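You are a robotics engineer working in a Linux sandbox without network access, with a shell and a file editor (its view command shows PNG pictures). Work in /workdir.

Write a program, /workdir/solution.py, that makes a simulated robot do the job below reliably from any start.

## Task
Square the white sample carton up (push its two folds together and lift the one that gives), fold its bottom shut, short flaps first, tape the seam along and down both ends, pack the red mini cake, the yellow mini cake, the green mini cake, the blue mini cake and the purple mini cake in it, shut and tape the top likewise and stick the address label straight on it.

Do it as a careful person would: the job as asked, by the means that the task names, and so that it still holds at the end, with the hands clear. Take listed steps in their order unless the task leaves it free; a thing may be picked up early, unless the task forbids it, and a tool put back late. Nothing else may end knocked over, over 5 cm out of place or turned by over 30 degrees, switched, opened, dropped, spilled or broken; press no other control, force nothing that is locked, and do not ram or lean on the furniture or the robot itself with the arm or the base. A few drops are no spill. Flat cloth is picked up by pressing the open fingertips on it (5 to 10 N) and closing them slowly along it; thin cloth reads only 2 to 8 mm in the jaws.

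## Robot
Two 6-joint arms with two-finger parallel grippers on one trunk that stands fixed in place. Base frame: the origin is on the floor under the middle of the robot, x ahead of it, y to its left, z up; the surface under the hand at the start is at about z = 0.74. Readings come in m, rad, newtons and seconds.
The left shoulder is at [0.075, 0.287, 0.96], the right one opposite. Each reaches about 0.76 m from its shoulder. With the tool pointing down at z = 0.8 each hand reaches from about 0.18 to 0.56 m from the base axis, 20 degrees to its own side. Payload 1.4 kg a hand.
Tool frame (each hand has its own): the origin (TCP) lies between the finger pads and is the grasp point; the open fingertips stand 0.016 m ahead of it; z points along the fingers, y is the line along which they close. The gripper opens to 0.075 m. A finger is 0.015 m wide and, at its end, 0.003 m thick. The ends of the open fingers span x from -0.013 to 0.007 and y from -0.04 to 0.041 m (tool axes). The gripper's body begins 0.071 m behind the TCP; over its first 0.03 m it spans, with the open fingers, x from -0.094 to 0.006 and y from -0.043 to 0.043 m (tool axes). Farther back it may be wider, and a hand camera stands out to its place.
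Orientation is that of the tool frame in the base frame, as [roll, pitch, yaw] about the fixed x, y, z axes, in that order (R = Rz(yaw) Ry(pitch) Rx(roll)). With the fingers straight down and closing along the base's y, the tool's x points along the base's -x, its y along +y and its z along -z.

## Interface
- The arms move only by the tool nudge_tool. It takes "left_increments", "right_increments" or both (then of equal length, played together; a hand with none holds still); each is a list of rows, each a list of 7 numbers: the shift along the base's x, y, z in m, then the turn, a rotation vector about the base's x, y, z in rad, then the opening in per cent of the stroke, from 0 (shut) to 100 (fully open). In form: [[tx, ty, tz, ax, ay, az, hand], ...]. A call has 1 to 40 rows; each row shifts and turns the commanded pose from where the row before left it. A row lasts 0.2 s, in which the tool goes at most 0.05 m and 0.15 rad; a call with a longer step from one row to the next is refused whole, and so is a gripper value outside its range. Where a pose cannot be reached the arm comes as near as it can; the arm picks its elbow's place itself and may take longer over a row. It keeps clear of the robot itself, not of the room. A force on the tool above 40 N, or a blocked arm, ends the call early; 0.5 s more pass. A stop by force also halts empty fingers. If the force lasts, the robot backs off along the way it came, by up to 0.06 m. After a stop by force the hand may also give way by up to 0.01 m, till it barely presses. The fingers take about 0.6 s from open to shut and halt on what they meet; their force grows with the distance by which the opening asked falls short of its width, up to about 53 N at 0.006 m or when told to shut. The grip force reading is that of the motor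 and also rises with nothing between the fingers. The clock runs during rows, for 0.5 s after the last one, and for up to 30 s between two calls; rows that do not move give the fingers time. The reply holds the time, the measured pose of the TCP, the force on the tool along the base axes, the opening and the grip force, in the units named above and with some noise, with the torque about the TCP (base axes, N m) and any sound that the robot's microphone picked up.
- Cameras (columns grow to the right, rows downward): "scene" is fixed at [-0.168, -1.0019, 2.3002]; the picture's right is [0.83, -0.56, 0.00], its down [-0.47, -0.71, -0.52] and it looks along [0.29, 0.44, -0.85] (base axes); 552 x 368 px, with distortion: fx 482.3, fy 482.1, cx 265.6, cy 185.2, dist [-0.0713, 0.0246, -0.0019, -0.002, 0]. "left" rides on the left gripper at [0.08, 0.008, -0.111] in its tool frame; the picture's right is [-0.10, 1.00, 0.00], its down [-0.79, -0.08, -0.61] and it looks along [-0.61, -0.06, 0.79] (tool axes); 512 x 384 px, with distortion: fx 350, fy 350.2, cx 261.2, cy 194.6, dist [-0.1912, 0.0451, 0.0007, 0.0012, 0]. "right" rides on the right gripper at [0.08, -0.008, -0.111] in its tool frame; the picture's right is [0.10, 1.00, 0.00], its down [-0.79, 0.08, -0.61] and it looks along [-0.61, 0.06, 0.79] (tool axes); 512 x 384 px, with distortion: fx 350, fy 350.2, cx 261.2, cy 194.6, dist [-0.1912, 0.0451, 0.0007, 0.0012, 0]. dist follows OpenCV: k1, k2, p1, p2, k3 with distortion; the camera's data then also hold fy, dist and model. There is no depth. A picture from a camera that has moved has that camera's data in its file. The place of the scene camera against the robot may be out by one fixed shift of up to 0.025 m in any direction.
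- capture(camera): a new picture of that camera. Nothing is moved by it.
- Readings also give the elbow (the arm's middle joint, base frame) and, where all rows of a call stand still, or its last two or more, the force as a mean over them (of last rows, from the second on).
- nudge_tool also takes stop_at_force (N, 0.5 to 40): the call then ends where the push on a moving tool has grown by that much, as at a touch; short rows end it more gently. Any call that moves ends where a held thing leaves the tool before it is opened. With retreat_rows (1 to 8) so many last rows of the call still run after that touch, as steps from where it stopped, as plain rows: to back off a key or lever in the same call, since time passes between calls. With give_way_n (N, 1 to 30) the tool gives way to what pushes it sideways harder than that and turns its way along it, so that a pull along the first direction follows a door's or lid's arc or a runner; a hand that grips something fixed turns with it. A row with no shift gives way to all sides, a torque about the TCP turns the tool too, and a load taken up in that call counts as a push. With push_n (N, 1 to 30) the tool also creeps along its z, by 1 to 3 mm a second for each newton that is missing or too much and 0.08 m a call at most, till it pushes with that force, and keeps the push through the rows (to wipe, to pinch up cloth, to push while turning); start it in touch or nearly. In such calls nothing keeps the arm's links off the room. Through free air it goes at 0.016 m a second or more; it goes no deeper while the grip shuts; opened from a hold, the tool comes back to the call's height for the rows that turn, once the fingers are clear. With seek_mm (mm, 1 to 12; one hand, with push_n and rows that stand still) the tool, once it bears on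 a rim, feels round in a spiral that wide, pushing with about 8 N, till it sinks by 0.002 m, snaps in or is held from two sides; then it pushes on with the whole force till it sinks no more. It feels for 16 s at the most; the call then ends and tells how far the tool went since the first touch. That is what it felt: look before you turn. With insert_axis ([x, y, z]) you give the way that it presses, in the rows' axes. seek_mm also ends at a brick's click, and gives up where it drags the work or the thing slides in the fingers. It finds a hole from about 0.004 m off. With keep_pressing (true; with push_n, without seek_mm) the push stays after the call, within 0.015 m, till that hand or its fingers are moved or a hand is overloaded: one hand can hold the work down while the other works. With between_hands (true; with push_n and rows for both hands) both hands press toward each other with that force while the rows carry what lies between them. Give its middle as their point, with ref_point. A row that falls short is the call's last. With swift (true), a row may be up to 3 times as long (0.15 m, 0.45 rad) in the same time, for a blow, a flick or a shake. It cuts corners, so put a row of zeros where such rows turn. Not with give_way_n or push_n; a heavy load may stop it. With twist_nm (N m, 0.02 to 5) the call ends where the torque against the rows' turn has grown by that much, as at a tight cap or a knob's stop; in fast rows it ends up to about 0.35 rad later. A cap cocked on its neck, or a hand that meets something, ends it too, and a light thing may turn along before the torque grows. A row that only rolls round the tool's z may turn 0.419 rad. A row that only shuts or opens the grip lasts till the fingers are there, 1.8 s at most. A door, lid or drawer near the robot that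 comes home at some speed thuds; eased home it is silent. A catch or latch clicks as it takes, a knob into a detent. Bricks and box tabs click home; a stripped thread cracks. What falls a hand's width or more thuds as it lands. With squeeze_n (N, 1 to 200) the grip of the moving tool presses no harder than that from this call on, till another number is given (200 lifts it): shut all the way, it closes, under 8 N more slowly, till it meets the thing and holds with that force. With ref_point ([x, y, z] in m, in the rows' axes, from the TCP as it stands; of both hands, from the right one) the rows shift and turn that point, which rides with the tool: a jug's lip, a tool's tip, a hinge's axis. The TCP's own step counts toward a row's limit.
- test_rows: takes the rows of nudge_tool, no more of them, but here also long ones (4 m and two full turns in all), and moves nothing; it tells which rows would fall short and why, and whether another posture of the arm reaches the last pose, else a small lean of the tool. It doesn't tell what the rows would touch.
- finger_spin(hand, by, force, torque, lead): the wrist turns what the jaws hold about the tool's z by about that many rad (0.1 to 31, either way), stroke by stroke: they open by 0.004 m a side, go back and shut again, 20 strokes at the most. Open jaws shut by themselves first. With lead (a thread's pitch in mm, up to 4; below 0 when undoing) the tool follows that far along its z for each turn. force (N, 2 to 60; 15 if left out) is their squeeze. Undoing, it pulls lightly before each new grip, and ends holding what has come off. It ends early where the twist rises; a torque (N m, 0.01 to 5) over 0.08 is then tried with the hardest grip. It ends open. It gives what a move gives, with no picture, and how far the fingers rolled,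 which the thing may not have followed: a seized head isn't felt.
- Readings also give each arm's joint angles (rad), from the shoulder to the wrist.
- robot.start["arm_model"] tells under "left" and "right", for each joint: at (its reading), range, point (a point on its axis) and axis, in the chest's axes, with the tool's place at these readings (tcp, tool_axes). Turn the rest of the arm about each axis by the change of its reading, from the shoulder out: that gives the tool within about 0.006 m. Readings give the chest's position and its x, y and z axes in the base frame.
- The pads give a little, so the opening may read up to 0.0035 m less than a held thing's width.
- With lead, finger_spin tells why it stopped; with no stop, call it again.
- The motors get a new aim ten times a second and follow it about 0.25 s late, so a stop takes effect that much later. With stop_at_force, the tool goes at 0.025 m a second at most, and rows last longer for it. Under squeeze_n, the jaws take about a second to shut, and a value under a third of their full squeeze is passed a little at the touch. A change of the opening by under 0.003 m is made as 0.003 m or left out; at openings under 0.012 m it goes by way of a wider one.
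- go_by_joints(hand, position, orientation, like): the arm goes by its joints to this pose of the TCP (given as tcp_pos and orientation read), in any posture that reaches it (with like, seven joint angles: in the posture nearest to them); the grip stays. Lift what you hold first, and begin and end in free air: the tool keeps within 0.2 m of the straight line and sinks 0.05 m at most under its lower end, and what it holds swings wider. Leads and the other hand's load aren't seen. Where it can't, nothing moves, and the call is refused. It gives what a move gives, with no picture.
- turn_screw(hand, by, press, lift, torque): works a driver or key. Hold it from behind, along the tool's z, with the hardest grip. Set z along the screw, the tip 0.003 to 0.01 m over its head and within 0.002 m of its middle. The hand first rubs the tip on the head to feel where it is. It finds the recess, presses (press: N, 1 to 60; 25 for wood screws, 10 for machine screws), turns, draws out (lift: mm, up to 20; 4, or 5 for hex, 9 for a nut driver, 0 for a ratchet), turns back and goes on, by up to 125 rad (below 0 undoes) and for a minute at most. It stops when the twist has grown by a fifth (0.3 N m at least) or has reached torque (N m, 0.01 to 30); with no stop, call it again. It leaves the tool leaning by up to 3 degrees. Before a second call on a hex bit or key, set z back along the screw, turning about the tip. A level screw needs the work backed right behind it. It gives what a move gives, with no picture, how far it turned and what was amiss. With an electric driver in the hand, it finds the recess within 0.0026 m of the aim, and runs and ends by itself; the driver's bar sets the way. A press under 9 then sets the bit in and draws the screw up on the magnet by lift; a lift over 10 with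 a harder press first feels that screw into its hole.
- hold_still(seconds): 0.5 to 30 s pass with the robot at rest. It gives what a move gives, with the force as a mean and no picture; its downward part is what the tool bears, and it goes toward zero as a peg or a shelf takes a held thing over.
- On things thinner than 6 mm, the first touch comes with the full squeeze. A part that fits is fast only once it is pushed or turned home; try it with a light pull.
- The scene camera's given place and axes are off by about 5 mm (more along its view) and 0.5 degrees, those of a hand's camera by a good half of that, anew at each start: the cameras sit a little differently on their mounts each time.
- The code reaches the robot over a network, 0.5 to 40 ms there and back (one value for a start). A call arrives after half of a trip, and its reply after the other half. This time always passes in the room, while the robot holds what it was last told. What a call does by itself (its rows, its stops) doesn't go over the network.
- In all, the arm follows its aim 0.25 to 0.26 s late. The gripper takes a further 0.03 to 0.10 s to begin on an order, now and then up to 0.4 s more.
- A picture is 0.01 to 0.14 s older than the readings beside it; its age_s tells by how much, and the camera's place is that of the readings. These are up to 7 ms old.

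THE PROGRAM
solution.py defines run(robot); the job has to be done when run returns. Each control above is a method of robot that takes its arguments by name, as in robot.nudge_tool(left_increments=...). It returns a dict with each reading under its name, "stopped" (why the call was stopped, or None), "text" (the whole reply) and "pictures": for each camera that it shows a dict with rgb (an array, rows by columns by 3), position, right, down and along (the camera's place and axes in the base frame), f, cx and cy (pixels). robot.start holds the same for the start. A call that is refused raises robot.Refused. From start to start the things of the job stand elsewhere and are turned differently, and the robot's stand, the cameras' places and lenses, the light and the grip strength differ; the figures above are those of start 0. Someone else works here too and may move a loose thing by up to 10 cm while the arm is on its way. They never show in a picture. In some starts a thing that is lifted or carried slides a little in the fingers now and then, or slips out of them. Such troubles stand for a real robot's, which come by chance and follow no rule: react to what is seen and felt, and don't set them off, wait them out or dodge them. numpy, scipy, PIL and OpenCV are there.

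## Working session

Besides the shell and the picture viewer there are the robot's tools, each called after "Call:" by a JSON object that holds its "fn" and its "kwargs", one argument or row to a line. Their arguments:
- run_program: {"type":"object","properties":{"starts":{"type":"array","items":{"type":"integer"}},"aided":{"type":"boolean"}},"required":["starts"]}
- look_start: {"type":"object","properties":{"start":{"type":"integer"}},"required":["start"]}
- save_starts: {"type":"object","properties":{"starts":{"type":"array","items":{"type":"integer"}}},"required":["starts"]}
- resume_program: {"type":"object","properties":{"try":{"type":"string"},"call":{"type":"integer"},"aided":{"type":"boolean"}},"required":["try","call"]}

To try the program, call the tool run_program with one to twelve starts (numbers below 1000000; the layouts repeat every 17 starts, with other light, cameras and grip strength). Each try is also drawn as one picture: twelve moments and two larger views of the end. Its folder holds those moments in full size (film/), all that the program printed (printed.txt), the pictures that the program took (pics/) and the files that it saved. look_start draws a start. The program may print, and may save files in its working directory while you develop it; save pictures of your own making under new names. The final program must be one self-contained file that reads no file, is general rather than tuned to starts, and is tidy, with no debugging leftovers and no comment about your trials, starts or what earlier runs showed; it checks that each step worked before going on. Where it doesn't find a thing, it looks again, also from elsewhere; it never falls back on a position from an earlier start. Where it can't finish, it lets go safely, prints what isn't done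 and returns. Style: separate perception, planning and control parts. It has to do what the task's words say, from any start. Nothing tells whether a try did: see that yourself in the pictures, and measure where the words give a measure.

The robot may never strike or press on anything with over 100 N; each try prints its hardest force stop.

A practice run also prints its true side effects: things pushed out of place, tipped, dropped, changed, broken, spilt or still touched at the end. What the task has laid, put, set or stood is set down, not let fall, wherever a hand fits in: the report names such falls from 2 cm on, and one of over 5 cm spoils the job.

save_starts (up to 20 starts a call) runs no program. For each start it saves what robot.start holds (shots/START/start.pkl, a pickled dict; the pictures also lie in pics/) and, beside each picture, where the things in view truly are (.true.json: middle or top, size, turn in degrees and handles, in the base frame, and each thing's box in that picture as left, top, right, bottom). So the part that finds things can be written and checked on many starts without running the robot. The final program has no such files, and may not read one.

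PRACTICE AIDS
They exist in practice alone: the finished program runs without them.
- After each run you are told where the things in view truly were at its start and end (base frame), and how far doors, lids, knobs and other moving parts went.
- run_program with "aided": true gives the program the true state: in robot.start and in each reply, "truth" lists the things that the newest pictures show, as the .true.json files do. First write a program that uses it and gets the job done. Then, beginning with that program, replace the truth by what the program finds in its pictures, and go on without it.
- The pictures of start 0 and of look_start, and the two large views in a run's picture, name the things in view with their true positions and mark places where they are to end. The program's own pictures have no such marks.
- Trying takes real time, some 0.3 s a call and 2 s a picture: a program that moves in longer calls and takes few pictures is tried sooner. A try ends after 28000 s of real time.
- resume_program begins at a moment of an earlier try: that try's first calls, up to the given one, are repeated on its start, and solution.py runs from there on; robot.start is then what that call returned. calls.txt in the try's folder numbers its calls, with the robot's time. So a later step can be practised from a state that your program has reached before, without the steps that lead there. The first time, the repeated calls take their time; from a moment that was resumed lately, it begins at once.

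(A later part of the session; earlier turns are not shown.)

```bash
cd /workdir/dev; cat planning.py; cat control.py
```

```text
from survey import *


# =====================================================================================
# Planning: clearances and paths
# =====================================================================================
def balls(a, b, radius, count):
    """A row of spheres (x, y, z, radius) from a to b."""
    return np.c_[np.linspace(a, b, count), np.full(count, radius)]


def hand_balls(hand, opening):
    """Spheres that cover the gripper and its camera in the tool frame; the first four are the fingers' ends."""
    half = opening / 2
    fingers = [(x, side * (half + y), z, r) for x, y, z, r in (
        (-0.002, 0, 0.011, 0.005), (-0.004, 0, -0.004, 0.009), (-0.009, 0.001, -0.024, 0.014), (-0.008, 0.007, -0.052, 0.015),
        (-0.035, 0.007, -0.052, 0.015), (-0.06, 0.007, -0.066, 0.013)) for side in (-1, 1)]
    body = [(x, y, -0.088, 0.02) for x in (-0.012, -0.044, -0.076) for y in (-0.027, 0, 0.027)]
    camera = vec(0.08, 0.008 * SIDE[hand], -0.115)
    return np.vstack([fingers, body, balls((-0.044, 0, -0.125), (-0.044, 0, -0.18), 0.038, 3),
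                      balls((0, 0, -0.112), camera, 0.008, 5)[:-1], np.r_[camera, 0.018]])


def turns(axis, angles):
    """Rotations about a coordinate axis by many angles."""
    i, j = (axis + 1) % 3, (axis + 2) % 3
    R = np.zeros((len(angles), 3, 3))
    R[:, axis, axis] = 1
    R[:, i, i] = R[:, j, j] = np.cos(angles)
    R[:, j, i] = np.sin(angles)
    R[:, i, j] = -R[:, j, i]
    return R


def arm_balls(model, postures, in_hand):
    """Centres (posture, sphere, xyz) and radii of the spheres of a hand and of its arm."""
    s, q = -SIDE[model.hand], np.atleast_2d(postures) + model.zeros
    R = turns(2, s * q[:, 0])
    shoulder = arm_base(model.hand) + 0.02 * R[:, :, 0]
    R = R @ turns(1, q[:, 1])
    elbow = shoulder + 0.264 * R[:, :, 2]
    R = R @ turns(1, q[:, 2] - PI / 2)
    heel, knuckle = elbow + 0.06 * R[:, :, 2] + 0.06 * R[:, :, 0], elbow + R @ vec(0.245, 0, 0.06)
    R = R @ turns(1, q[:, 3])
    wrist = knuckle + 0.074 * R[:, :, 0]
    motor = wrist + 0.066 * R[:, :, 2]
    R = R @ turns(2, -s * (q[:, 4] - PI / 2)) @ turns(0, s * q[:, 5]) @ TOOL_AXES
    tool = wrist[:, None] + (in_hand[:, :3] + WRIST_TO_TCP) @ R.transpose(0, 2, 1)
    links = ([motor, (motor + knuckle) / 2] + list(np.linspace(knuckle, heel, 5)) + list(np.linspace(elbow, shoulder, 5)[:3]))
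    radii = [0.04, 0.036] + [0.042] * 5 + [0.048] * 3
    return tf(model.base, np.concatenate([tool, np.stack(links, 1)], 1)), np.r_[in_hand[:, 3], radii]


@functools.lru_cache(None)
def box_edges(*half):
    pieces = []
    for axis, a, b in itertools.product(range(3), (-1, 1), (-1, 1)):
        marks = [np.roll([place, a, b], axis) * half for place in np.linspace(-1, 1, round(half[axis] / 0.014) + 1)]
        pieces += zip(marks, marks[1:])
    return np.array(pieces)


class Block:
    """A box-shaped solid, given by its range along each axis of a frame."""

    def __init__(self, T, x, y, z, colour=None):
        self.T, self.colour = T @ pose((sum(x) / 2, sum(y) / 2, sum(z) / 2)), colour
        self.half = np.abs([x[1] - x[0], y[1] - y[0], z[1] - z[0]]) / 2

    def local(self, points):
        return (points - self.T[:3, 3]) @ self.T[:3, :3]

    def outside(self, local):
        return np.abs(local) - self.half

    def distance(self, points):
        outside = self.outside(self.local(points))
        return np.sqrt((np.maximum(outside, 0) ** 2).sum(-1)) + np.minimum(outside.max(-1), 0)

    def crossings(self, eye, rays):
        middle, half = -eye[:, None] / rays, self.half[:, None] / np.abs(rays)
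        return (middle - half).max(0), (middle + half).min(0)

    def hit(self, eye, rays):
        """After how many of its lengths each ray from the eye meets the solid."""
        first, last = self.crossings(self.local(eye), self.T[:3, :3].T @ rays.T + 1e-12)
        return np.where((first < last) & (first > 0), first, np.inf)

    def edges(self):
        """Pieces of the edges, by (piece, end, xyz)."""
        return tf(self.T, box_edges(*self.half.round(5)))


class Drum(Block):
    """A cylinder about the z axis of a frame."""

    def __init__(self, T, radius, z, colour=None):
        super().__init__(T, (-radius, radius), (-radius, radius), z, colour)

    def outside(self, local):
        return np.stack([np.hypot(local[..., 0], local[..., 1]), np.abs(local[..., 2])], -1) - self.half[1:]

    def crossings(self, eye, rays):
        first, last = super().crossings(eye, rays)
        square = rays[0] ** 2 + rays[1] ** 2
        middle = -eye[:2] @ rays[:2] / square
        half = np.sqrt(np.maximum(middle ** 2 + (self.half[0] ** 2 - eye[:2] @ eye[:2]) / square, 0))
        return np.maximum(first, middle - half), np.minimum(last, middle + half)

    def edges(self):
        rim = np.array([[heading(k * PI / 7), heading((k + 1) * PI / 7)] for k in range(14)])
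        return tf(self.T, np.concatenate([rim + EZ, rim - EZ]) * self.half)


class Solid(list):
    """Blocks that stand fixed."""

    def blocks(self):
        return self


TABLE = Solid([Block(np.eye(4), (-2, 2), (-2, 2), (0, TABLE_Z))])
TRUNK = Solid([Block(np.eye(4), (-0.3, 0.163), (-0.44, 0.44), (0.7, 0.863)), Block(np.eye(4), (-0.1, 0.04), (-0.055, 0.055), (0.8, 2))])


def gaps(centres, radii, blocks):
    """For each posture, the least distance between its spheres and the blocks."""
    return np.min([(block.distance(centres) - radii).min(-1) for block in blocks], 0)


def gaps_between(a, b):
    """For each posture, the least distance between two sets of spheres."""
    (A, ra), (B, rb) = a, b
    square = (A ** 2).sum(-1)[:, :, None] + (B ** 2).sum(-1)[:, None] - 2 * A @ B.transpose(0, 2, 1)
    return (np.sqrt(np.maximum(square, 0)) - ra[:, None] - rb).min((1, 2))


class Room:
    """Judges the postures of one arm among the obstacles and beside the other arm."""

    def __init__(self, model, in_hand, blocks, other=None):
        self.model, self.in_hand, self.blocks, self.other = model, in_hand, blocks, other

    def clearance(self, postures):
        centres, radii = own = arm_balls(self.model, postures, self.in_hand)
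        column = np.tile(arm_base(self.model.hand) - vec(0, 0.07)[:, None] * EZ, (len(centres), 1, 1))
        root = np.concatenate([centres[:, -3:], column], 1), vec(0.06, 0.06, 0.06, 0.074, 0.055)
        count = len(self.in_hand)
        gap = np.min([gaps(*own, self.blocks), gaps_between((centres[:, :count], radii[:count]), root), wrist_reach(postures) - 0.08], 0)
        return gap if self.other is None else np.minimum(gap, gaps_between(own, self.other))

    def route(self, start, goal, shunned):
        """Postures that lead from start to goal, if possible well wide of the robot itself and of the shunned blocks; or None."""
        def own(postures):
            return arm_balls(self.model, postures, self.in_hand)

        def to_other(postures):
            return gaps_between(own(postures), self.other)

        if to_other(goal)[0] < -0.008:
            return None
        rules = [(self.clearance, 0.025, 0.04), (Room(self.model, self.in_hand, TRUNK).clearance, 0.045, 0.06), (to_other, 0.05, 0.08)]
        rules += [(lambda q: gaps(*own(q), shunned), 0.05, 0.1)] * bool(shunned)
        return find_route(start, goal, rules, 80) or find_route(start, goal, rules[:1], 600)


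def find_route(start, goal, rules, tries):
    """Postures that lead from start to goal by straight joint moves, or None.
    Each rule has a measure of clearance, how much of it is wanted, and how fast (m/rad) it has to grow from the ends on."""
    ends = np.array([start, goal])
    spares = [measure(ends) - 0.003 for measure, _, _ in rules]

    def free(a, b):
        q = np.linspace(a, b, int(np.abs(b - a).max() / 0.04) + 2)
        from_ends = np.abs(q[:, None] - ends).max(-1)
        return all((measure(q) >= np.minimum(wanted, (spare + growth * from_ends).min(1))).all()
                   for (measure, wanted, growth), spare in zip(rules, spares))

    if free(start, goal):
        return [goal]
    random = np.random.default_rng(0)
    trees = [[start]], [[goal]]
    for k in range(tries):
        centre = start + (goal - start) * random.random() + vec(0, -0.25, -0.1, 0, 0, 0)
        target = np.clip(centre + random.normal(0, min(0.8, 0.2 + k / 200), 6), JOINT_LOW + 0.08, JOINT_HIGH - 0.08)
        target[2] = max(target[2], 0.7)
        reached = []
        for tree in trees:
            path = min(tree, key=lambda path: norm(path[-1] - target))
            for part in (1, 0.4):
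                q = path[-1] + (target - path[-1]) * part
                if free(path[-1], q):
                    tree.append(path + [q])
                    reached += [tree[-1]] * (part == 1)
                    break
        if len(reached) == 2:
            path = reached[0] + reached[1][-2::-1]
            for _ in range(3):
                path = [q for a, b in zip(path, path[1:]) for q in (a, (a + b) / 2)] + [goal]
                short, k = [start], 0
                while k < len(path) - 1:
                    k = next(j for j in range(len(path) - 1, k, -1) if j == k + 1 or free(path[k], path[j]))
                    short.append(path[k])
                path = short
            return path[1:]
    return None
from views import *


# =====================================================================================
# Control: moving the arms
# =====================================================================================
STROKE = 0.075
TIP = vec(0, 0, 0.016)
STIFFNESS = vec(80, 80, 80, 10, 10, 10)
LEANS = np.array([expm(unit(axis) * angle * DEG) for angle in (3, 6, 10, 15, 22) for axis in itertools.product((0, -1, 1), repeat=3) if any(axis)])


class Step:
    """A true pose of the tool, the force that it is to exert there at one of its points, and its opening."""

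    def __init__(self, T, force=(0, 0, 0), at=TIP, opening=None, torque=(0, 0, 0)):
        self.T, self.at, self.opening = T, at, opening
        self.wrench = np.r_[force, cross(T[:3, :3] @ at, force) + torque]

    def shifted(self, shift):
        step = Step(shifted(self.T, shift), at=self.at, opening=self.opening)
        step.wrench = self.wrench
        return step

    def toward(self, other, part):
        step = Step(moved(self.T, difference(self.T, other.T) * part), opening=self.opening + (other.opening - self.opening) * part)
        step.wrench = self.wrench + (other.wrench - self.wrench) * part
        return step


def poses_at(points, attitudes, held=TIP):
    """Poses by (point, attitude) that bring a point of the tool to each of the points."""
    T = np.tile(np.eye(4), (len(points), len(attitudes), 1, 1))
    T[..., :3, :3], T[..., :3, 3] = attitudes, np.asarray(points)[:, None] - attitudes @ held
    return T


def jacobian(hand, q):
    T, places, axes = chain(hand, q)
    return np.c_[np.cross(axes, T[:3, 3] - places), axes].T


class Arms:
    """Both arms, moved in true coordinates through their calibrated models."""

    def __init__(self, robot):
        self.robot = robot
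        self.reading = robot.start
        self.model = {hand: ArmModel(hand) for hand in SIDE}
        self.aim, self.goal, self.bias = {}, {}, {hand: np.zeros(3) for hand in SIDE}
        self.adrift = set()
        for hand in SIDE:
            self.stay(hand, STROKE)

    def stay(self, hand, opening=None):
        """Take the place where the hand has got to as its aim."""
        self.aim[hand] = self.read_pose(hand)
        self.goal[hand] = Step(self.where(hand), opening=self.goal[hand].opening if opening is None else opening)

    def adopt(self, models):
        self.model = models
        for hand in SIDE:
            self.goal[hand].T = models[hand].true_pose(inverse(hand, self.aim[hand]))

    def joints(self, hand):
        return np.delete(np.array(self.reading[hand + "_joint angles"], float), 2)

    def read_pose(self, hand):
        return pose(self.reading[hand + "_tcp_pos"], Rotation.from_euler("xyz", self.reading[hand + "_orientation"]).as_matrix())

    def where(self, hand):
        """The true pose of the tool."""
        return self.model[hand].true_pose(self.joints(hand))

    def aimed(self, hand):
        return self.goal[hand].T

    def width(self, hand):
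        return self.reading[hand + "_grip_width"]

    def look(self, hand):
        return View(self.robot.capture(camera=hand)["pictures"][hand], hand, self.joints(hand), self.model[hand])

    def within_reach(self, hand, T, at=TIP):
        """The pose, or if that is beyond reach, the one least turned about a point of the tool that is not."""
        if self.model[hand].margin(T) > -0.01:
            return T
        poses = poses_at([tf(T, at)], LEANS @ T[:3, :3], at)[0]
        return poses[np.argmax(np.minimum(self.model[hand].margin(poses), 0))]

    def command_joints(self, hand, step):
        q = self.model[hand].joints_for(step.T)
        if min((q - JOINT_LOW).min(), (JOINT_HIGH - q).min()) < -0.12:
            raise Failure("a pose is beyond the reach of the %s arm" % hand)
        mass, centre = self.model[hand].load
        q = q + jacobian(hand, q).T @ (step.wrench + Step(step.T, 9.81 * mass * EZ, centre).wrench) / STIFFNESS
        return np.clip(q, JOINT_LOW + 0.002, JOINT_HIGH - 0.002)

    def command_for(self, hand, step):
        return forward(hand, self.command_joints(hand, step))

    def commands_for(self, steps):
        """Pairs (commanded pose, step) for each hand, with more of them where a row would be too long."""
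        commands = {hand: [(self.aim[hand], None)] for hand in steps}
        for row in zip(*steps.values()):
            changes = [difference(commands[hand][-1][0], self.command_for(hand, step)) for hand, step in zip(steps, row)]
            parts = 1 + int(max(max(norm(d[:3]) / 0.049, norm(d[3:]) / 0.148) for d in changes))
            for hand, step, d in zip(steps, row, changes):
                commands[hand] += [(moved(commands[hand][-1][0], d * (k + 1) / parts), step) for k in range(parts)]
        return {hand: pairs[1:] for hand, pairs in commands.items()}

    def was_stopped(self, reply):
        """Take in the reply to a move. A stop makes both hands stay where they are."""
        self.reading = reply
        for hand in SIDE if reply["stopped"] else ():
            self.stay(hand)
            self.adrift.add(hand)
        return reply["stopped"]

    def play(self, steps, **options):
        """Send equally long lists of steps, one per hand. Returns why the motion was cut short, or None."""
        commands = self.commands_for(steps)
        for first in range(0, max(map(len, commands.values())), 40):
            arguments = dict(options)
            for hand in steps:
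                rows = arguments[hand + "_increments"] = []
                for T, step in commands[hand][first:first + 40]:
                    rows.append(difference(self.aim[hand], T).tolist() + [100 * min(1, max(0, step.opening / STROKE))])
                    self.aim[hand], self.goal[hand] = T, step
            if self.was_stopped(self.robot.nudge_tool(**arguments)):
                return self.reading["stopped"]
            short = re.search(r"out of reach[^\n]*?row (\d+)[^\n]*", self.reading["text"])
            if short:
                self.adrift.update(steps)
                for hand in steps:
                    self.aim[hand], self.goal[hand] = commands[hand][first + int(short[1]) - 1]
                return short[0]
        return None

    def follow(self, paths, speed=0.12, turn=0.5, rest=0, **options):
        """Lead each hand through its poses or steps, all hands in step, at up to speed (m/s) and turn (rad/s)."""
        count = max(map(len, paths.values()))
        paths = {hand: [self.goal[hand]] + [s if isinstance(s, Step) else Step(s) for s in list(path) + [path[-1]] * (count - len(path))]
                 for hand, path in paths.items()}
        seconds = np.full(count, 1e-6)
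        for hand, path in paths.items():
            for k, (a, b) in enumerate(zip(path, path[1:])):
                b.T, b.opening = self.within_reach(hand, b.T, b.at), a.opening if b.opening is None else b.opening
                d, sent = difference(a.T, b.T), difference(self.command_for(hand, a), self.command_for(hand, b))
                seconds[k] = max(seconds[k], norm(d[:3]) / speed, norm(d[3:]) / turn, norm(sent[:3]) / 0.21, norm(sent[3:]) / 0.64,
                                 norm(b.wrench[:3] - a.wrench[:3]) / 15, abs(b.opening - a.opening) / 0.125)
        clock = np.r_[0, np.cumsum(seconds)]
        rows = int(np.ceil(clock[-1] / 0.2))
        places = np.interp(np.r_[np.arange(1, rows + 1) / rows, [1] * rest] * clock[-1], clock, np.arange(count + 1))
        return self.play({hand: [path[k].toward(path[k + 1], place - k) for place in places for k in [min(int(place), count - 1)]]
                          for hand, path in paths.items()}, **options)

    def go(self, hand, *path, **options):
        return self.follow({hand: path}, **options)

    def postures_along(self, hand, postures, count=40):
        """Evenly spaced postures from the present one through the given ones."""
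        postures = [self.model[hand].joints_for(self.aimed(hand))] + list(postures)
        knots = np.r_[0, np.cumsum([np.abs(b - a).max() + 1e-9 for a, b in zip(postures, postures[1:])])]
        return np.array([np.interp(np.linspace(0, knots[-1], count + 1)[1:], knots, joint) for joint in np.transpose(postures)]).T

    def swing(self, routes, opening=None, speed=0.21, turn=0.64):
        """Move by the joints through lists of postures, both hands at once."""
        paths = {}
        for hand, postures in routes.items():
            along, self.bias[hand] = self.postures_along(hand, postures), np.zeros(3)
            start, end = self.goal[hand].opening, (opening or {}).get(hand, self.goal[hand].opening)
            paths[hand] = [Step(self.model[hand].true_pose(q), opening=width) for q, width in zip(along, np.linspace(start, end, len(along)))]
        return self.follow(paths, speed, turn)

    def jump(self, hand, q, goal=None):
        """A quick move through free air to joint readings. After it the commanded pose is known for sure."""
        T = forward(hand, q)
        reply = self.robot.go_by_joints(hand=hand, position=T[:3, 3].tolist(), like=np.insert(q, 2, 0).tolist(),
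                                        orientation=Rotation.from_matrix(T[:3, :3]).as_euler("xyz").tolist())
        self.aim[hand], self.goal[hand] = T, goal or Step(self.model[hand].true_pose(q), opening=self.goal[hand].opening)
        self.adrift.discard(hand)
        return self.was_stopped(reply)

    def heard(self, sound):
        return sound in str(self.reading.get("heard"))

    def grip(self, hand, opening, rows=3, **options):
        step = self.goal[hand].toward(self.goal[hand], 0)
        step.opening = opening
        return self.play({hand: [step] * rows}, **options)

    def rest(self, seconds=0.5):
        self.reading = self.robot.hold_still(seconds=seconds)

    def settle(self, targets, tolerance=0.0015, tries=3):
        """Make up for the joints' friction till the tools truly stand at their targets."""
        for _ in range(tries):
            errors = {hand: difference(self.where(hand), T) for hand, T in targets.items()}
            off = {hand: d for hand, d in errors.items() if norm(d[:3]) > tolerance or norm(d[3:]) > 10 * tolerance}
            if not off:
                break
            self.follow({hand: [moved(self.aimed(hand), 0.8 * d)] for hand, d in off.items()})

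    def track(self, legs, free=np.eye(3), gain=0.6, meanwhile=None, sliding=False, **options):
        """Follow legs of steps, one leg a call, and make up along the free directions for where the tools fall short.
        Another hand may take plain steps meanwhile. If sliding, what is between the fingers may leave them."""
        for leg in legs:
            for hand in leg:
                self.bias[hand] = self.bias[hand] @ np.transpose(free) @ free
            paths = {**{hand: [step.shifted(self.bias[hand]) for step in steps] for hand, steps in leg.items()}, **(meanwhile or {})}
            stop = self.follow(paths, **options)
            if sliding and "left the tool" in str(stop):
                stop = self.follow(paths, **options)
            if stop:
                raise Failure("an arm was stopped: %s" % stop)
            for hand, steps in leg.items():
                short = tf(steps[-1].T, steps[-1].at) - tf(self.where(hand), steps[-1].at)
                self.bias[hand] = np.clip(self.bias[hand] + gain * (short @ np.transpose(free)) @ free, -0.03, 0.03)
```

```bash
cd /workdir/dev; cat plans.py
```

```text
from mover import *


# =====================================================================================
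# Planning: the motions of each step
# =====================================================================================
PADS_DOWN = ATTITUDES[(ATTITUDES[:, 2, 2] < -0.55) & (ATTITUDES[:, 2, 0] < 0.6)]  # at other leans the smooth finger touches first
STEEP = PADS_DOWN[PADS_DOWN[:, 2, 2] < -0.75]
FLAP_ENTRY, PINCH_OPENING, OFF_FLAP = 0.052, 0.035, pose((0, 0, 0.046))
EYE = vec(0.08, 0, -0.111)
STANDING = ("feeder", "bench", "board", "trunk")
STANDING_YAW, FOLDING_YAW, TAPING_YAW = -70 * DEG, -59 * DEG, -53 * DEG


def plan_view(arms, hand, target, direction, distance=0.42, beside=None):
    """A pose from which the hand's camera looks at the target, as nearly as can be along the direction, and past the other hand
    where it is or at the pose beside."""
    sight = unit(vec(-0.47, -0.046 * SIDE[hand], 0.88))
    attitudes = ATTITUDES[ATTITUDES @ sight @ unit(direction) > 0.6]
    poses = np.concatenate([poses_at([target], attitudes, EYE + reach * sight)[0] for reach in (distance, distance - 0.07)])
    other, radii = arms.spheres(OTHER[hand], arms.aimed(OTHER[hand]) if beside is None else beside)
    merits = kept_apart(arms, hand, poses, arms.merits(hand, poses, STROKE, alone=False, ends=0), STROKE, (other, radii + 0.02)) - 0.1
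    eyes = poses[:, :3, 3] + poses[:, :3, :3] @ EYE
    line = eyes[:, None] + np.linspace(0.1, 0.7, 7)[:, None] * (target - eyes)[:, None]
    hidden = np.clip(0.05 - gaps_between((line, np.zeros(7)), (other, radii)), 0, 0.1)
    swing = np.abs(arms.model[hand].rough_joints(poses) - arms.posture(hand)).max(1)
    liking = 0.4 * poses[:, :3, :3] @ sight @ unit(direction) - 0.025 * swing - 2 * hidden + 0.3 * np.linalg.norm(eyes - target, axis=1)
    return best(poses, merits, "look", 0.2, np.where(merits > 0, liking, -9))


def plan_drag(arms, carton, goal, spots):
    """Closed fingertips on spots of the carton's upper side, and their paths as they take it to the goal."""
    cartons = [carton.moved_to(between(carton.T, goal, part)) for part in np.linspace(0, 1, 4)]
    poses = {hand: poses_at([c.at(*spot) for c in cartons], STEEP) for hand, spot in spots.items()}
    merits = {hand: [np.minimum(arms.merits(hand, row, 0, ("carton", "table"), c.blocks(), ends=4), -0.62 - STEEP[:, 2, 2])
                     for row, c in zip(poses[hand], cartons)] for hand in spots}
    if len(spots) == 2:
        return smoothest_pair(arms, poses, merits, 0)
    path, merit = smoothest(poses["right"], merits["right"])
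    return {"right": path}, merit


def clearance(arms, points, names):
    """The least distance between points and the named things."""
    return min(block.distance(points).min() for name in names for block in arms.things[name].blocks())


def room_for(arms, points):
    """The merit of a place or way of the carton, given by its points, for being clear of the other things and on the table."""
    others = [name for name in arms.things if name not in ("carton", "table")]
    return 10 * min(clearance(arms, points, others), arms.things["bench"].inside(points).min() + 0.06)


def fold_tool(hand, flat, along_wall, height):
    """A closed fingertip on the middle line of the flat carton, measured from the middle of its lower long wall."""
    place, yaw = footing(flat)
    u, tilt = heading(yaw), {"left": 32, "right": 25}[hand] * DEG
    return placed(frame(SIDE[hand] * u * np.sin(tilt) - EZ * np.cos(tilt), x=cross(u, EZ)), TIP, tf(on_table(place, yaw), (along_wall, 0, height)))


def fold_stop(flat):
    """The left hand on the table beside the carton's left fold."""
    return fold_tool("left", flat, -0.124, 0)


def on_arc(flat, angle):
    """The right hand on the carton's right fold when the short walls stand at this angle (degrees)."""
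    return fold_tool("right", flat, LENGTH / 2 + 0.169 * np.cos(angle * DEG), 0.002 + 0.169 * np.sin(angle * DEG))


def squaring_poses(flat):
    return {"left": np.array([fold_tool("left", flat, *spot) for spot in ((-0.132, 0.05), (-0.115, 0.004), (-0.16, 0.04), (-0.24, 0.12))]),
            "right": np.array([fold_tool("right", flat, 0.32, height) for height in (0.007, 0.05)] + [on_arc(flat, angle) for angle in (20, 60, 100, 138)])}


def squaring_sweep(flat):
    return np.concatenate([lying_carton(*footing(flat), shear * DEG).points(19) for shear in (88, 0, -16, -32, -48)])


def standing_site(arms, yaw):
    """The pose on the table at which the standing carton is best worked on."""
    sites = [on_table((x, y), yaw) for x in np.arange(0.42, 0.475, 0.01) for y in np.arange(-0.26, -0.155, 0.01)]
    outline, merits = Carton(pose(TOP * EZ)).points(), []
    for site in sites:
        points = tf(site, outline)
        merits.append(10 * min(clearance(arms, points, STANDING), arms.things["bench"].inside(points).min() + 0.06))
    return best(sites, merits, "stand the carton", 0.25, [-norm(site[:2, 3] - (0.445, -0.222)) for site in sites])


def plan_squaring_site(arms, flat, enough):
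    """The flat carton at the nearest place where it can be squared and, if possible, stood up; where it lies, if that has merit enough."""
    stand, movable = standing_site(arms, STANDING_YAW), [name for name in arms.things if name not in (*STANDING, "table")]
    sites = [lying_carton((x, y), yaw * DEG, FLAT) for x in np.arange(0.34, 0.5, 0.02) for y in np.arange(-0.25, -0.14, 0.02) for yaw in (-100, -90, -80)]
    tests = (lambda site: 10 * min(clearance(arms, squaring_sweep(site), STANDING) - 0.006, arms.things["bench"].inside(np.r_[footing(site)[0], 0]) - 0.08),
             lambda site: min(arms.merits(hand, poses, 0, ("table",)).min() for hand, poses in squaring_poses(site).items()),
             lambda site: 0.06 + 0.6 * plan_stand_up(arms, site.sheared(0), stand, HEIGHT / 2 + FLAP)[2])
    with arms.supposing(dict.fromkeys(movable)):
        return first_fit(flat, sites, tests, "square the carton", enough, 0.13)


def squaring_zone(arms, flat, there):
    """Points that the carton and the hands pass as it is brought to its site, squared and stood up."""
    way = [flat.moved_to(between(flat.T, there.T, part)).points() for part in (0.33, 0.66) if there is not flat]
    hands = [arms.spheres(hand, poses, 0) for hand, poses in squaring_poses(there).items()]
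    hands = [(centres - radii[:, None] * EZ).reshape(-1, 3) for centres, radii in hands]
    stands = [Carton(raised(standing_site(arms, yaw), TOP)).points() for yaw in (STANDING_YAW, TAPING_YAW)]
    return np.concatenate([squaring_sweep(there)] + way + hands + stands)


def plan_stand_up(arms, carton, site, foot):
    """The right hand's path as it holds the upper flap and rolls the lying carton onto its far end, which is `foot`
    from the middle. Returns the pose that meets the flap, the path, its merit and the carton at the end."""
    corner, apex = vec(0, -(WIDTH + CARD) / 2, -foot), np.arctan2(foot + 0.05, 0.175)
    first, yaw, last = azimuth(carton.T[:3, 0]), azimuth(site[:3, 0]), tf(site, (0, corner[1], 0))
    start = tf(pose((*carton.T[:2, 3], TABLE_Z - corner[1]), lying(first)), corner)
    tips = np.r_[np.linspace(0, apex, 5), np.linspace(apex, PI / 2, 5)[1:]]
    cartons = [carton.moved_to(placed(lying(first + (yaw - first) * part) @ rx(-tip), corner, start + (last - start) * part))
               for tip, part in zip(tips, np.minimum(1, tips / apex))]
    slopes = np.arange(0, 125, 5) * DEG
    grips = np.array([pose((0, side, 0.065), frame(vec(0, np.sin(slant * DEG), -np.cos(slant * DEG)), y=flip * EX))
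                      for side in (-0.04, 0, 0.04) for slant in range(-45, 46, 15) for flip in (1, -1)])
    merits = np.full((len(tips), len(grips), len(slopes)), -1.0)
    for row, c, tip in zip(merits, cartons, tips):
        lead = np.interp(tip, [0, apex, PI / 2], [0, 18 * DEG, -25 * DEG])
        fit = (slopes - tip > lead - 1e-6) & (slopes - tip < (31 if tip == 0 else 46) * DEG)
        flaps = np.array([c.flap(FAR_FLAP, tip - slope) for slope in slopes[fit]])
        row[:, fit] = arms.merits("right", flaps[None] @ grips[:, None], 0.02, ("carton",), c.blocks((FAR_FLAP,)), ends=6)
    meets = np.array([[pose((carton.flap(FAR_FLAP) @ grip)[:3, 3], (cartons[0].flap(FAR_FLAP, -slope) @ grip)[:3, :3]) for slope in slopes[:7]]
                      for grip in grips])
    for back in (0, FLAP_ENTRY):
        merits[0, :, :7] = np.minimum(merits[0, :, :7], arms.merits("right", drawn_back(meets, back), 0.05, ("carton",)) - 0.05)
    leaving = drawn_back(np.array([cartons[-1].flap(FAR_FLAP, PI / 2 - slope) for slope in slopes])[None] @ grips[:, None], 0.045)
    merits[-1] = np.minimum(merits[-1], arms.merits("right", leaving, 0.05, ("carton",)) + 0.05)
    merits = np.minimum(merits, 0.3 - 1.5 * np.abs(grips[:, 1, 3, None]) - 0.12 * np.abs(grips[:, 1, 2, None]))
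    merits[0] = np.minimum(merits[0], 0.3 - 0.25 * slopes)
    k, chosen, merit = roomiest(merits, 6)
    return meets[k, chosen[0]], [c.flap(FAR_FLAP, tip - slopes[j]) @ grips[k] for c, tip, j in zip(cartons, tips, chosen)], merit, cartons[-1]


def plan_rising_site(arms, carton, foot):
    """The lying carton at the nearest place where it can be stood up."""
    stand = standing_site(arms, STANDING_YAW)
    sites = [carton.moved_to(pose((x, y, carton.T[2, 3]), lying(yaw * DEG)))
             for x in np.arange(0.36, 0.53, 0.02) for y in np.arange(-0.29, -0.14, 0.02) for yaw in (-100, -90, -80)]
    tests = (lambda site: room_for(arms, site.points(19)), lambda site: plan_stand_up(arms, site, stand, foot)[2])
    return first_fit(carton, sites, tests, "stand the carton up", -0.01, 0.1)


def plan_lay_down(arms, carton):
    """The right fingertip presses beside the far top edge of the upside-down carton, tips it beyond its balance and lets it down
    by sliding up its face. Returns the path, its merit and the lying carton."""
    foot, spot = vec(0, (WIDTH + CARD) / 2, -HEIGHT / 2 - FLAP), vec(0, 0.066, TOP)
    cartons = [carton.moved_to(carton.T @ placed(rx(-tip * DEG), foot, foot)) for tip in (0, 12, 24, 35, 46, 56, 64, 90)]
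    points = [c.at(*spot) for c in cartons[:5]]
    poses = poses_at(points + [points[-1] + rise * EZ for rise in (0.03, 0.06, 0.11)], ATTITUDES)
    merits = [np.min([arms.merits("right", row, 0, ("carton",), c.blocks(), ends=6), -ATTITUDES[:, :, 2] @ c.T[:3, 2] - upright,
                      0.45 - (upright > 0) * np.abs(ATTITUDES[:, :, 0] @ c.T[:3, 2])], 0)
              for row, c, upright in zip(poses, cartons, (0.65, 0.6, 0.5, 0.3, 0.1, -1, -1, -1))]
    return (*smoothest(poses, merits), cartons[-1].other_end())


def plan_turning_site(arms, carton):
    """The upside-down carton at the nearest place where it can be laid down and then stood on its bottom."""
    def turning(site):
        _, merit, lying_down = plan_lay_down(arms, site)
        return min(merit, plan_stand_up(arms, lying_down, stand, TOP)[2]) if merit > -0.04 else merit

    stand = standing_site(arms, STANDING_YAW)
    sites = [carton.moved_to(pose((x, y, carton.T[2, 3]), rz(yaw * DEG)))
             for x in np.arange(0.33, 0.47, 0.025) for y in np.arange(-0.36, -0.2, 0.03) for yaw in (-70, -82, -94)]
    tests = (lambda site: room_for(arms, np.concatenate([site.points(), site.points() + 0.19 * site.T[:3, 1]])), turning)
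    return first_fit(carton, sites, tests, "turn the carton over")


def flap_grips(key, leans=(0,)):
    """Pinches of a flap's free edge in the flap's frame, by (manner, slant along the edge)."""
    half = (WIDTH, LENGTH)[key[1]] / 2 - 0.025
    return np.array([[placed(ry(lean * DEG) @ frame(vec(0, np.sin(slant), -np.cos(slant)), y=flip * EX), TIP, (0, side, 0.06))
                      for slant in np.arange(-80, 81, 10) * DEG] for side in np.linspace(-half, half, 7) for flip in (1, -1) for lean in leans])


def pinch_merits(arms, hand, key, grips, cartons, loose):
    """Merits of pinches for holding a flap in all these states of the carton, and for coming and going in the loose ones."""
    return np.min([arms.merits(hand, c.flap(key) @ grips, 0.004, ("carton",), c.blocks((key,))) for c in cartons] +
                  [arms.merits(hand, c.flap(key) @ shift @ grips, PINCH_OPENING, ("carton",), c.blocks((key,)), ends=0)
                   for c in loose for shift in (np.eye(4), OFF_FLAP)] +
                  [arms.merits(hand, loose[0].flap(key) @ grips, 0.004, ("carton",), loose[0].blocks(), ends=12)], 0)


def plan_spread(arms, carton, site, angle):
    """Both hands' paths as they hold the long flaps, slide the carton to the site and bend the flaps outward,
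    their merit, and the carton as they leave it."""
    there = Carton(raised(site, carton.T[2, 3] - TABLE_Z), carton.flaps)
    cartons = [carton, there] + [there.folded({key: part * angle for key in LONG_FLAPS}) for part in (0.5, 1)]
    poses, merits = {}, {}
    for hand, key in zip(SIDE, (FAR_FLAP, NEAR_FLAP)):
        grips = flap_grips(key, (0, 10)).reshape(-1, 4, 4)
        flaps = [carton.flap(key) @ OFF_FLAP] + [c.flap(key) for c in cartons] + [cartons[2].flap(key) @ OFF_FLAP]
        poses[hand], merits[hand] = np.array(flaps)[:, None] @ grips, pinch_merits(arms, hand, key, grips, cartons, cartons[::2])
    return (*best_pair(arms, poses, merits, PINCH_OPENING), cartons[2])


def plan_slide(arms, carton, site):
    """A hand, its path as it holds a long flap and slides the carton to the site, and the carton there."""
    there, options = carton.moved_to(raised(site, carton.T[2, 3] - TABLE_Z)), []
    for hand, key in itertools.product(SIDE, LONG_FLAPS):
        grips = flap_grips(key).reshape(-1, 4, 4)
        merits = pinch_merits(arms, hand, key, grips, [carton, there], [carton, there])
        k = np.argmax(np.minimum(merits, 0.12) + 0.01 * merits - 0.2 * np.abs(grips[:, 1, 3]))
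        flaps = (carton.flap(key) @ OFF_FLAP, carton.flap(key), there.flap(key), there.flap(key) @ OFF_FLAP)
        options.append(((hand, [T @ grips[k] for T in flaps], there), merits[k]))
    return best(*zip(*options), "slide the carton")


def plan_fold(arms, hand, carton, key, last, beside=None):
    """One hand folds a flap to the last angle (degrees): it pinches it and rolls it most of the way, then opens and presses on
    with the outer fingertip. Returns the poses of the pinch, the steps of the roll and those of the fingertip."""
    def at(angle):
        return carton.folded({key: angle * DEG})

    rolled, force, outward = (62, 4.2, 0.009) if key in LONG_FLAPS else (55, 3, 0)
    grips, pushes = pose(outward * EZ) @ flap_grips(key), (5.3, 5.3, 6, 7) if key in LONG_FLAPS else (5.3,) * 4
    pinched = [at(angle) for angle in (carton.flaps[key] / DEG, carton.flaps[key] / DEG / 2 + 12, 24, 45, rolled)]
    stages = [(rolled + 7, 12, 0.02), (rolled + 13, 38, 0.034), (rolled / 2 + 54, 70, 0.04), (last, 95, 0.04)]
    merits, steps = [pinch_merits(arms, hand, key, grips, pinched, pinched[:1])], []
    for angle, lag, opening in stages:
        tips = TIP + grips[..., 0, 1, None] * opening / 2 * EY
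< truncated lines 228-231 >
...  steps.append((poses, tips, opening))
    if beside is not None:
        merits[-1] = kept_apart(arms, hand, poses, merits[-1], opening, beside)
    k, slants, merit = roomiest(np.array(merits), 2)
    require(merit, "fold a flap")
    return ([T @ grips[k, slants[0]] for T in (carton.flap(key) @ OFF_FLAP, carton.flap(key))],
            [Step(c.flap(key) @ grips[k, slants[0]], -force * EZ) for c in pinched[1:]],
            [Step(poses[k, j], -push * EZ, tips[k, j], opening) for (poses, tips, opening), j, push in zip(steps, slants[1:], pushes)])


def plan_trapping(arms, carton):
    """The folds of the left short flap by the right hand, which stays on it, and of the far flap over it by the left hand."""
    far = plan_fold(arms, "left", carton.folded({LEFT_FLAP: PI / 2}), FAR_FLAP, 90)
    centres, radii = arms.spheres("left", far[0] + [step.T for step in far[1][:3]], PINCH_OPENING)
    edge = carried(carton.flap(FAR_FLAP, 48 * DEG), balls((0, -0.12, 0.08), (0, 0.12, 0.08), 0.012, 13))
    beside = np.concatenate([centres, np.tile(edge[:, :3], (len(centres), 1, 1))], 1), np.r_[radii, edge[:, 3]]
    return plan_fold(arms, "right", carton, LEFT_FLAP, 100, beside), far


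def plan_crease(arms, hand, carton, key, last):
    """Open fingers astride a wall: the inner one presses the folded flap down, then they close on both up to the last angle. Returns the steps."""
    grips, merits, steps = flap_grips(key), [], []
    for angle, gap, force in ((45, 0.02, 0), (75, 0.012, 2), (95, 0.01, 3.5), (115, 0.008, 3.5), (132, 0.002, 4), (143, 0, 3), (last, 0, 2)):
        inner = ry(-angle * DEG) @ vec(CARD / 2, 0, 0.058)
        opening = CARD / 2 + gap - inner[0]
        poses = carton.hinge(*key) @ pose(inner + vec(opening / 2, 0, -0.06)) @ grips
        merits.append(np.minimum(arms.merits(hand, poses, opening, ("carton",), carton.folded({key: PI}).blocks((key,), (key,)), ends=4),
                                 -0.55 - grips[..., 2, 2]))
        steps.append((poses, force, opening))
    k, (j,), merit = roomiest(np.min(merits, 0)[None])
    require(merit, "crease a flap")
    return [Step(poses[k, j], -force * EZ, opening=opening) for poses, force, opening in steps]


def presses(arms, hand, carton, spots, opening=0.0, alone=True):
    """Poses of fingertips that press on spots of the shut carton, and their merits; open ones stand astride the seam."""
    u, v, up = carton.T[:3, :3].T
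    attitudes = PADS_DOWN
    if opening:
        attitudes = np.array([frame(u * np.sin(lean) - up * np.cos(lean), y=flip * v) for lean in np.arange(-32, 40, 5) * DEG for flip in (1, -1)])
    poses = poses_at([carton.at(x, y, TOP + 0.002) for x, y in spots], attitudes).reshape(-1, 4, 4)
    top = [Block(carton.T, (-END, END), (-WIDTH / 2, WIDTH / 2), (-TOP, TOP))]
    return poses, np.minimum(*(arms.merits(hand, T, opening, ("carton",), top, alone, ends=4) for T in (poses, pose(0.05 * EZ) @ poses)))


def plan_press(arms, hand, carton, along_seam, opening=0.0, alone=True):
    poses, merits = presses(arms, hand, carton, [(along_seam, 0)], opening, alone)
    return best(poses, merits, "press on the carton", 0.25, -0.03 * poses[:, 2, 2])


def gun_grip(slant, along_handle, flip, lean=0):
    """The tool on the handle of the lying gun, slanted along it and leaning across it (degrees)."""
    return pose((along_handle, 0.033, -0.007), rx(-lean * DEG) @ frame(vec(np.sin(slant * DEG), 0, -np.cos(slant * DEG)), x=flip * EX))


TAPING_GRIP = gun_grip(12, -0.188, 1)
CARRYING_GRIPS = np.array([TAPING_GRIP] + [gun_grip(slant, along_handle, -1, lean) for lean in range(0, 36, 7)
                                           for slant, along_handle in ((10, -0.215), (25, -0.2), (40, -0.195))])


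def gun_merits(arms, gun, grips):
    poses = gun.T @ grips
    return np.minimum(*(arms.merits("right", T, 0.045, ("gun", "table"), gun.blocks()[:2]) for T in (poses, pose(0.06 * EZ) @ poses)))


def gun_upright(carton, x, z, raised):
    """The gun with its roller at (x, z) on the seam's plane, rolling toward -x, the handle raised so many degrees from that way."""
    ahead = -unit(carton.T[:3, 0] * vec(1, 1, 0))
    return pose(carton.at(x, 0, z), frame(cross(EZ, ahead), x=-np.cos(raised * DEG) * ahead - np.sin(raised * DEG) * EZ))


def cake_grips(tilts, yaws):
    """Poses of the tool in a cake's frame: the fingers close level, and the tool tilts about that line."""
    return np.array([pose((0, 0, 0.029), rz(yaw * DEG) @ ry(tilt * DEG) @ FINGERS_DOWN) for tilt in tilts for yaw in yaws])


CAKE_OPENING, CAKE_TILTS, CAKE_YAWS = 0.075, (-50, -40, -30, -20, -10, 0, 10, 20), range(0, 360, 15)
CAKE_SPOTS = ((-0.076, -0.08, 0.04), (-0.076, -0.08, -0.04), (-0.012, -0.028, 0.04), (-0.012, -0.028, -0.04), (0.028, 0.012, 0))


def cake_merits(arms, hand, name, T):
    """Merits by (tilt, yaw) of the grips on a cake that stands at T."""
    poses = T @ cake_grips(CAKE_TILTS, CAKE_YAWS)
    table = np.minimum(*(arms.merits(hand, P, CAKE_OPENING, (name,), ends=0) * 1.5 for P in (pose(0.008 * EZ) @ poses, pose(0.06 * EZ) @ poses)))
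    return table.reshape(len(CAKE_TILTS), -1)


def later_merit(arms, name, T):
    """The merit of the best grip of either hand on a cake at T, once the open carton stands at its site."""
    with arms.supposing({"carton": ready_to_pack(standing_site(arms, FOLDING_YAW))}):
        return max(cake_merits(arms, hand, name, T).max() for hand in SIDE)


def hemmed_in(arms, name):
    """Whether a cake had better be fetched before the carton stands in the way."""
    T = arms.things[name].T
    return later_merit(arms, name, T) < min(0.12, max(cake_merits(arms, hand, name, T).max() for hand in SIDE) - 0.02)


def plan_cake_move(arms, name, zone, tilts=None):
    """A free spot for a cake clear of the zone's points, where it can be taken again (given tilts: by the right hand with one of them).
    Returns the hand that carries it there, the tilt of its grip and its pose at the spot."""
    cake, others = arms.things[name], [other for other in arms.things if other not in (name, "table")]
    spots = [on_table((x, y)) for x in np.arange(0.22, 0.62, 0.025) for y in np.arange(-0.1, 0.34, 0.025)]
    spots = [T for T in spots if arms.things["bench"].inside(T[:3, 3]) > 0.05 and cake.moved_to(T).blocks()[0].distance(zone).min() > 0.03
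             and clearance(arms, T[:3, 3] + np.outer((0.02, 0.075), EZ), others) > Cake.RADIUS + 0.022]
    spots.sort(key=lambda T: norm(T[:2, 3] - (0.33, -0.1)) + 0.3 * norm(T[:3, 3] - cake.T[:3, 3]))
    taking, found = {hand: cake_merits(arms, hand, name, cake.T).max(1) for hand in SIDE}, (-9,)
    for T in spots:
        for hand in [hand for hand in SIDE if taking[hand].max() > found[0]]:
            setting = cake_merits(arms, hand, name, T)
            merits = np.minimum(np.minimum(taking[hand], setting.max(1)), 0.15) - 0.0002 * np.abs(CAKE_TILTS)
            retaking = later_merit(arms, name, T) - 0.05 if tilts is None else cake_merits(arms, "right", name, T)[tilts].max()
            merit, tilt = min(merits.max(), retaking), merits.argmax()
            if merit > found[0]:
                found = (merit, hand, tilt, T @ cake_grips([CAKE_TILTS[tilt]], CAKE_YAWS)[setting[tilt].argmax()])
        if found[0] > 0.08:
            break
    require(found[0], "move the %s cake" % name)
    return found[1:]


def plan_packing(arms, carton, number):
    """For each tilt of the grip, the right hand's roomiest way to lower a cake into the carton and slide it along the floor to the
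    spot of that number. Returns paths of the tool and their merits."""
    first, last, y = CAKE_SPOTS[number]
    leans = np.array([pose((0, 0, 0.02 + 0.022 * np.sin(lean * DEG)), expm(heading(way) * lean * DEG)) @ pose((0, 0, -0.02))
                      for lean, count in ((0, 1), (8, 6), (15, 8)) for way in np.arange(count) * 2 * PI / count])
    held = leans[None] @ cake_grips(CAKE_TILTS, CAKE_YAWS)[:, None]
    paths = np.array([carton.T @ pose(vec(*place) + FLOOR * EZ) @ held for place in (
        (0.7 * first, 0, 0.12), (first, y, 0.052), (first, y, 0.006), (last, y, 0.004), (last, y, 0.04))])
    beside = carton.blocks([key for key in carton.flaps if key[0] == -1])
    beside += [Drum(carton.T @ pose((*spot[1:], FLOOR)), Cake.RADIUS + 0.002, (0, Cake.HEIGHT)) for spot in CAKE_SPOTS[:number]]
    merits = np.min([arms.merits("right", poses, 0.066, ("carton", *COLOURS), beside, ends=0) for poses in paths], 0)
    merits = (np.minimum(merits, 0.25) + leans[:, 2, 2] - 1).reshape(len(CAKE_TILTS), -1)
    return paths.reshape(len(paths), len(merits), -1, 4, 4).swapaxes(0, 1)[np.arange(len(merits)), :, merits.argmax(1)], merits.max(1)


PEEL_TWIST = 1 * DEG  # how far the label turns in the fingers as it is peeled off
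LABEL_GRIPS = np.array([pose((0.001 - Feeder.LABEL[0] / 2, 0, 0), ry(pitch * DEG) @ frame(heading(skew * DEG), y=flip * EZ))
                        for skew in (0, -15, 15, -30, 30, -42) for pitch in (20, 30) for flip in (1, -1)])


def label_on(carton, back=0.0, height=0.0, pitch=0.0):
    """The frame of the label as it is brought onto the middle of the carton's top, held at its left end."""
    half = Feeder.LABEL[0] / 2
    return carton.T @ pose((-half - 0.015 - back, 0, TOP + height), rz(PEEL_TWIST) @ ry(pitch * DEG)) @ pose((half, 0, 0))


def label_merits(arms, carton):
    """Merits of the grips for peeling the label off beside this carton and for laying it on."""
    label = arms.things["feeder"].T
    taking, laying = np.array([[label, shifted(label, -0.04 * label[:3, 0])],
                               [label_on(carton, 0, 0.012, 12), label_on(carton, 0.07, 0.07, 20)]])[:, :, None] @ LABEL_GRIPS
    with arms.supposing({"carton": carton}):
        return np.minimum(arms.merits("left", taking, 0.035, ("feeder",), ends=0), arms.merits("left", laying, 0.035, ("carton",), ends=0)).min(0)


def plan_labelling_site(arms, carton):
    """The carton where it stands, or as much farther from the feeder as the left hand needs."""
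    others = [name for name in arms.things if name not in ("carton", "table")]
    sites = [carton] + [carton.moved_to(shifted(carton.T, -shift * EY)) for shift in (0.04, 0.07, 0.1)]
    merits = [min(label_merits(arms, site).max(), 10 * clearance(arms, site.points(), others)) for site in sites]
    return best(sites, merits, "take the label", 0.05, -0.01 * np.arange(len(sites)))


def plan_gun_move(arms, gun, places, liking, taping=False):
    """A grip on the gun and one of the places (guns) to put it; for taping, one where the taping grip fits."""
    others = [name for name in arms.things if name not in ("gun", "table")]
    first, found = gun_merits(arms, gun, CARRYING_GRIPS), (-9, None, None)
    for k in np.argsort(-np.asarray(liking)):
        place = places[k]
        merit = 10 * min(clearance(arms, place.points(), others), arms.things["bench"].inside(tf(place.T, Gun.CENTRE)) - 0.05)
        if merit > found[0]:
            merits = gun_merits(arms, place, CARRYING_GRIPS)
            both = np.minimum(first, merits)
            chosen = np.argmax(np.minimum(both, 0.06) + 0.01 * both - 0.2 * np.abs(CARRYING_GRIPS[:, 2, 1]))
            merit = min(merit, merits[chosen] + 0.03, merits[0] if taping else 9)
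            if merit > found[0] and first[chosen] > -0.04:
                found = (merit, CARRYING_GRIPS[chosen], place)
        if found[0] > 0.08:
            break
    require(found[0], "move the tape gun")
    return found[1:]


def gun_places(yaws):
    return [Gun.lying_at((x, y), yaw * DEG) for x in np.arange(0.36, 0.53, 0.02) for y in np.arange(-0.72, -0.55, 0.02) for yaw in yaws]


WALL_RUN, TOP_RUN = END + Gun.ROLLER, TOP + Gun.ROLLER
TAPE_PATH = [
    # roller x, z; least and most raise of the handle; force along x, z
    (WALL_RUN + 0.035, TOP - 0.04, 100, 135, 0, 0),
    (WALL_RUN + 0.016, TOP - 0.04, 110, 140, 0, 0),
    (WALL_RUN + 0.006, TOP - 0.042, 110, 140, 0, 0),
    (WALL_RUN, TOP - 0.044, 115, 135, -6, 0),
    (WALL_RUN, TOP - 0.028, 115, 135, -6, 1),
    (WALL_RUN, TOP - 0.012, 110, 130, -6, 1),
    (WALL_RUN, TOP - 0.009, 110, 130, -0.7, 1),
    (WALL_RUN, TOP_RUN + 0.007, 105, 120, 0, 1),
    (END - 0.007, TOP_RUN + 0.007, 95, 110, -0.5, 0),
    (END - 0.012, TOP_RUN + 0.003, 90, 105, -0.5, 0),
    (END - 0.012, TOP_RUN, 90, 105, -0.5, -8),
    (END - 0.05, TOP_RUN, 80, 100, -1, -10),
    (0.03, TOP_RUN, 80, 100, -1, -11),
    (-0.02, TOP_RUN, 70, 95, -1, -11),
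    (-0.065, TOP_RUN, 60, 90, -1, -11),
    (-0.092, TOP_RUN, 50, 75, -1, -9),
    (-END + 0.015, TOP_RUN, 45, 60, -0.5, -8),
    (-END + 0.011, TOP_RUN, 35, 50, -0.5, -1),
    (-WALL_RUN - 0.006, TOP_RUN, 30, 40, -1, 0),
    (-WALL_RUN - 0.006, TOP - 0.004, 25, 35, -0.5, -0.5),
    (-WALL_RUN - 0.003, TOP - 0.013, 25, 35, 0, -0.7),
    (-WALL_RUN, TOP - 0.014, 25, 35, 6, -0.7),
    (-WALL_RUN, TOP - 0.03, 25, 30, 6, -0.7),
    (-WALL_RUN, TOP - 0.04, 25, 30, 6, -0.7),
    (-WALL_RUN, TOP - 0.046, 25, 30, 6, -0.7)]
UNDER_WAY, HAND_OVER = 5, 12  # the points of that path from which the tape has taken hold, and at which the left hand steps aside
HOLDING_FORCE = 17
GRIP_GIVE, ROLLER_DRIFT = 0.004, 0.004  # how far the gun gives way upward and sideways as it presses on the top


def plan_taping(arms, carton, grip):
    """The raise of the gun's handle (degrees) at each point of the tape's path."""
    raises = np.arange(25, 140, 5)
    merits = []
    for x, z, least, most, _, _ in TAPE_PATH:
        row = arms.merits("right", [gun_upright(carton, x, z, raised) @ grip for raised in raises], 0.022, ("carton", "gun"), ends=0)
        merits.append([np.where((raises >= least) & (raises <= most), np.minimum(row, 0.25) - 0.0005 * np.abs(raises - (least + most) / 2), -1)])
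    _, chosen, merit = roomiest(np.array(merits), 6)
    require(merit, "tape the seam")
    return raises[chosen]


def plan_hold(arms, carton, steps):
    """A fingertip of the left hand that holds the carton down beside the gun's steps, no nearer to the edge than it has to be.
    The robot keeps the commanded postures apart, so these need room as well as the true ones."""
    poses, merits = presses(arms, "left", carton, [(x, y) for x in (-0.098, -0.08) for y in (0.046, 0.054, 0.061, 0.068)])
    centres, radii = arms.spheres("right", [step.T for step in steps], 0.022)
    merits = kept_apart(arms, "left", poses, merits, 0, (centres, radii + 0.008))
    require(merits.max(), "hold the carton")
    chosen = np.argsort(-merits)[:min(250, np.sum(merits > -0.05))]
    poses, (centres, radii) = poses[chosen], arms.commanded_spheres("right", steps, 0.022)
    own = arms.commanded_spheres("left", [Step(T, -HOLDING_FORCE * EZ) for T in poses], 0)
    merits = np.minimum(merits[chosen], 10 * np.min([gaps_between(own, (row[None], radii + 0.028)) for row in centres], 0))
    return best(poses, merits, "hold the carton", 0.14, -0.03 * poses[:, 2, 2] - 4 * (poses @ np.r_[TIP, 1])[:, :3] @ carton.T[:3, 1])
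```

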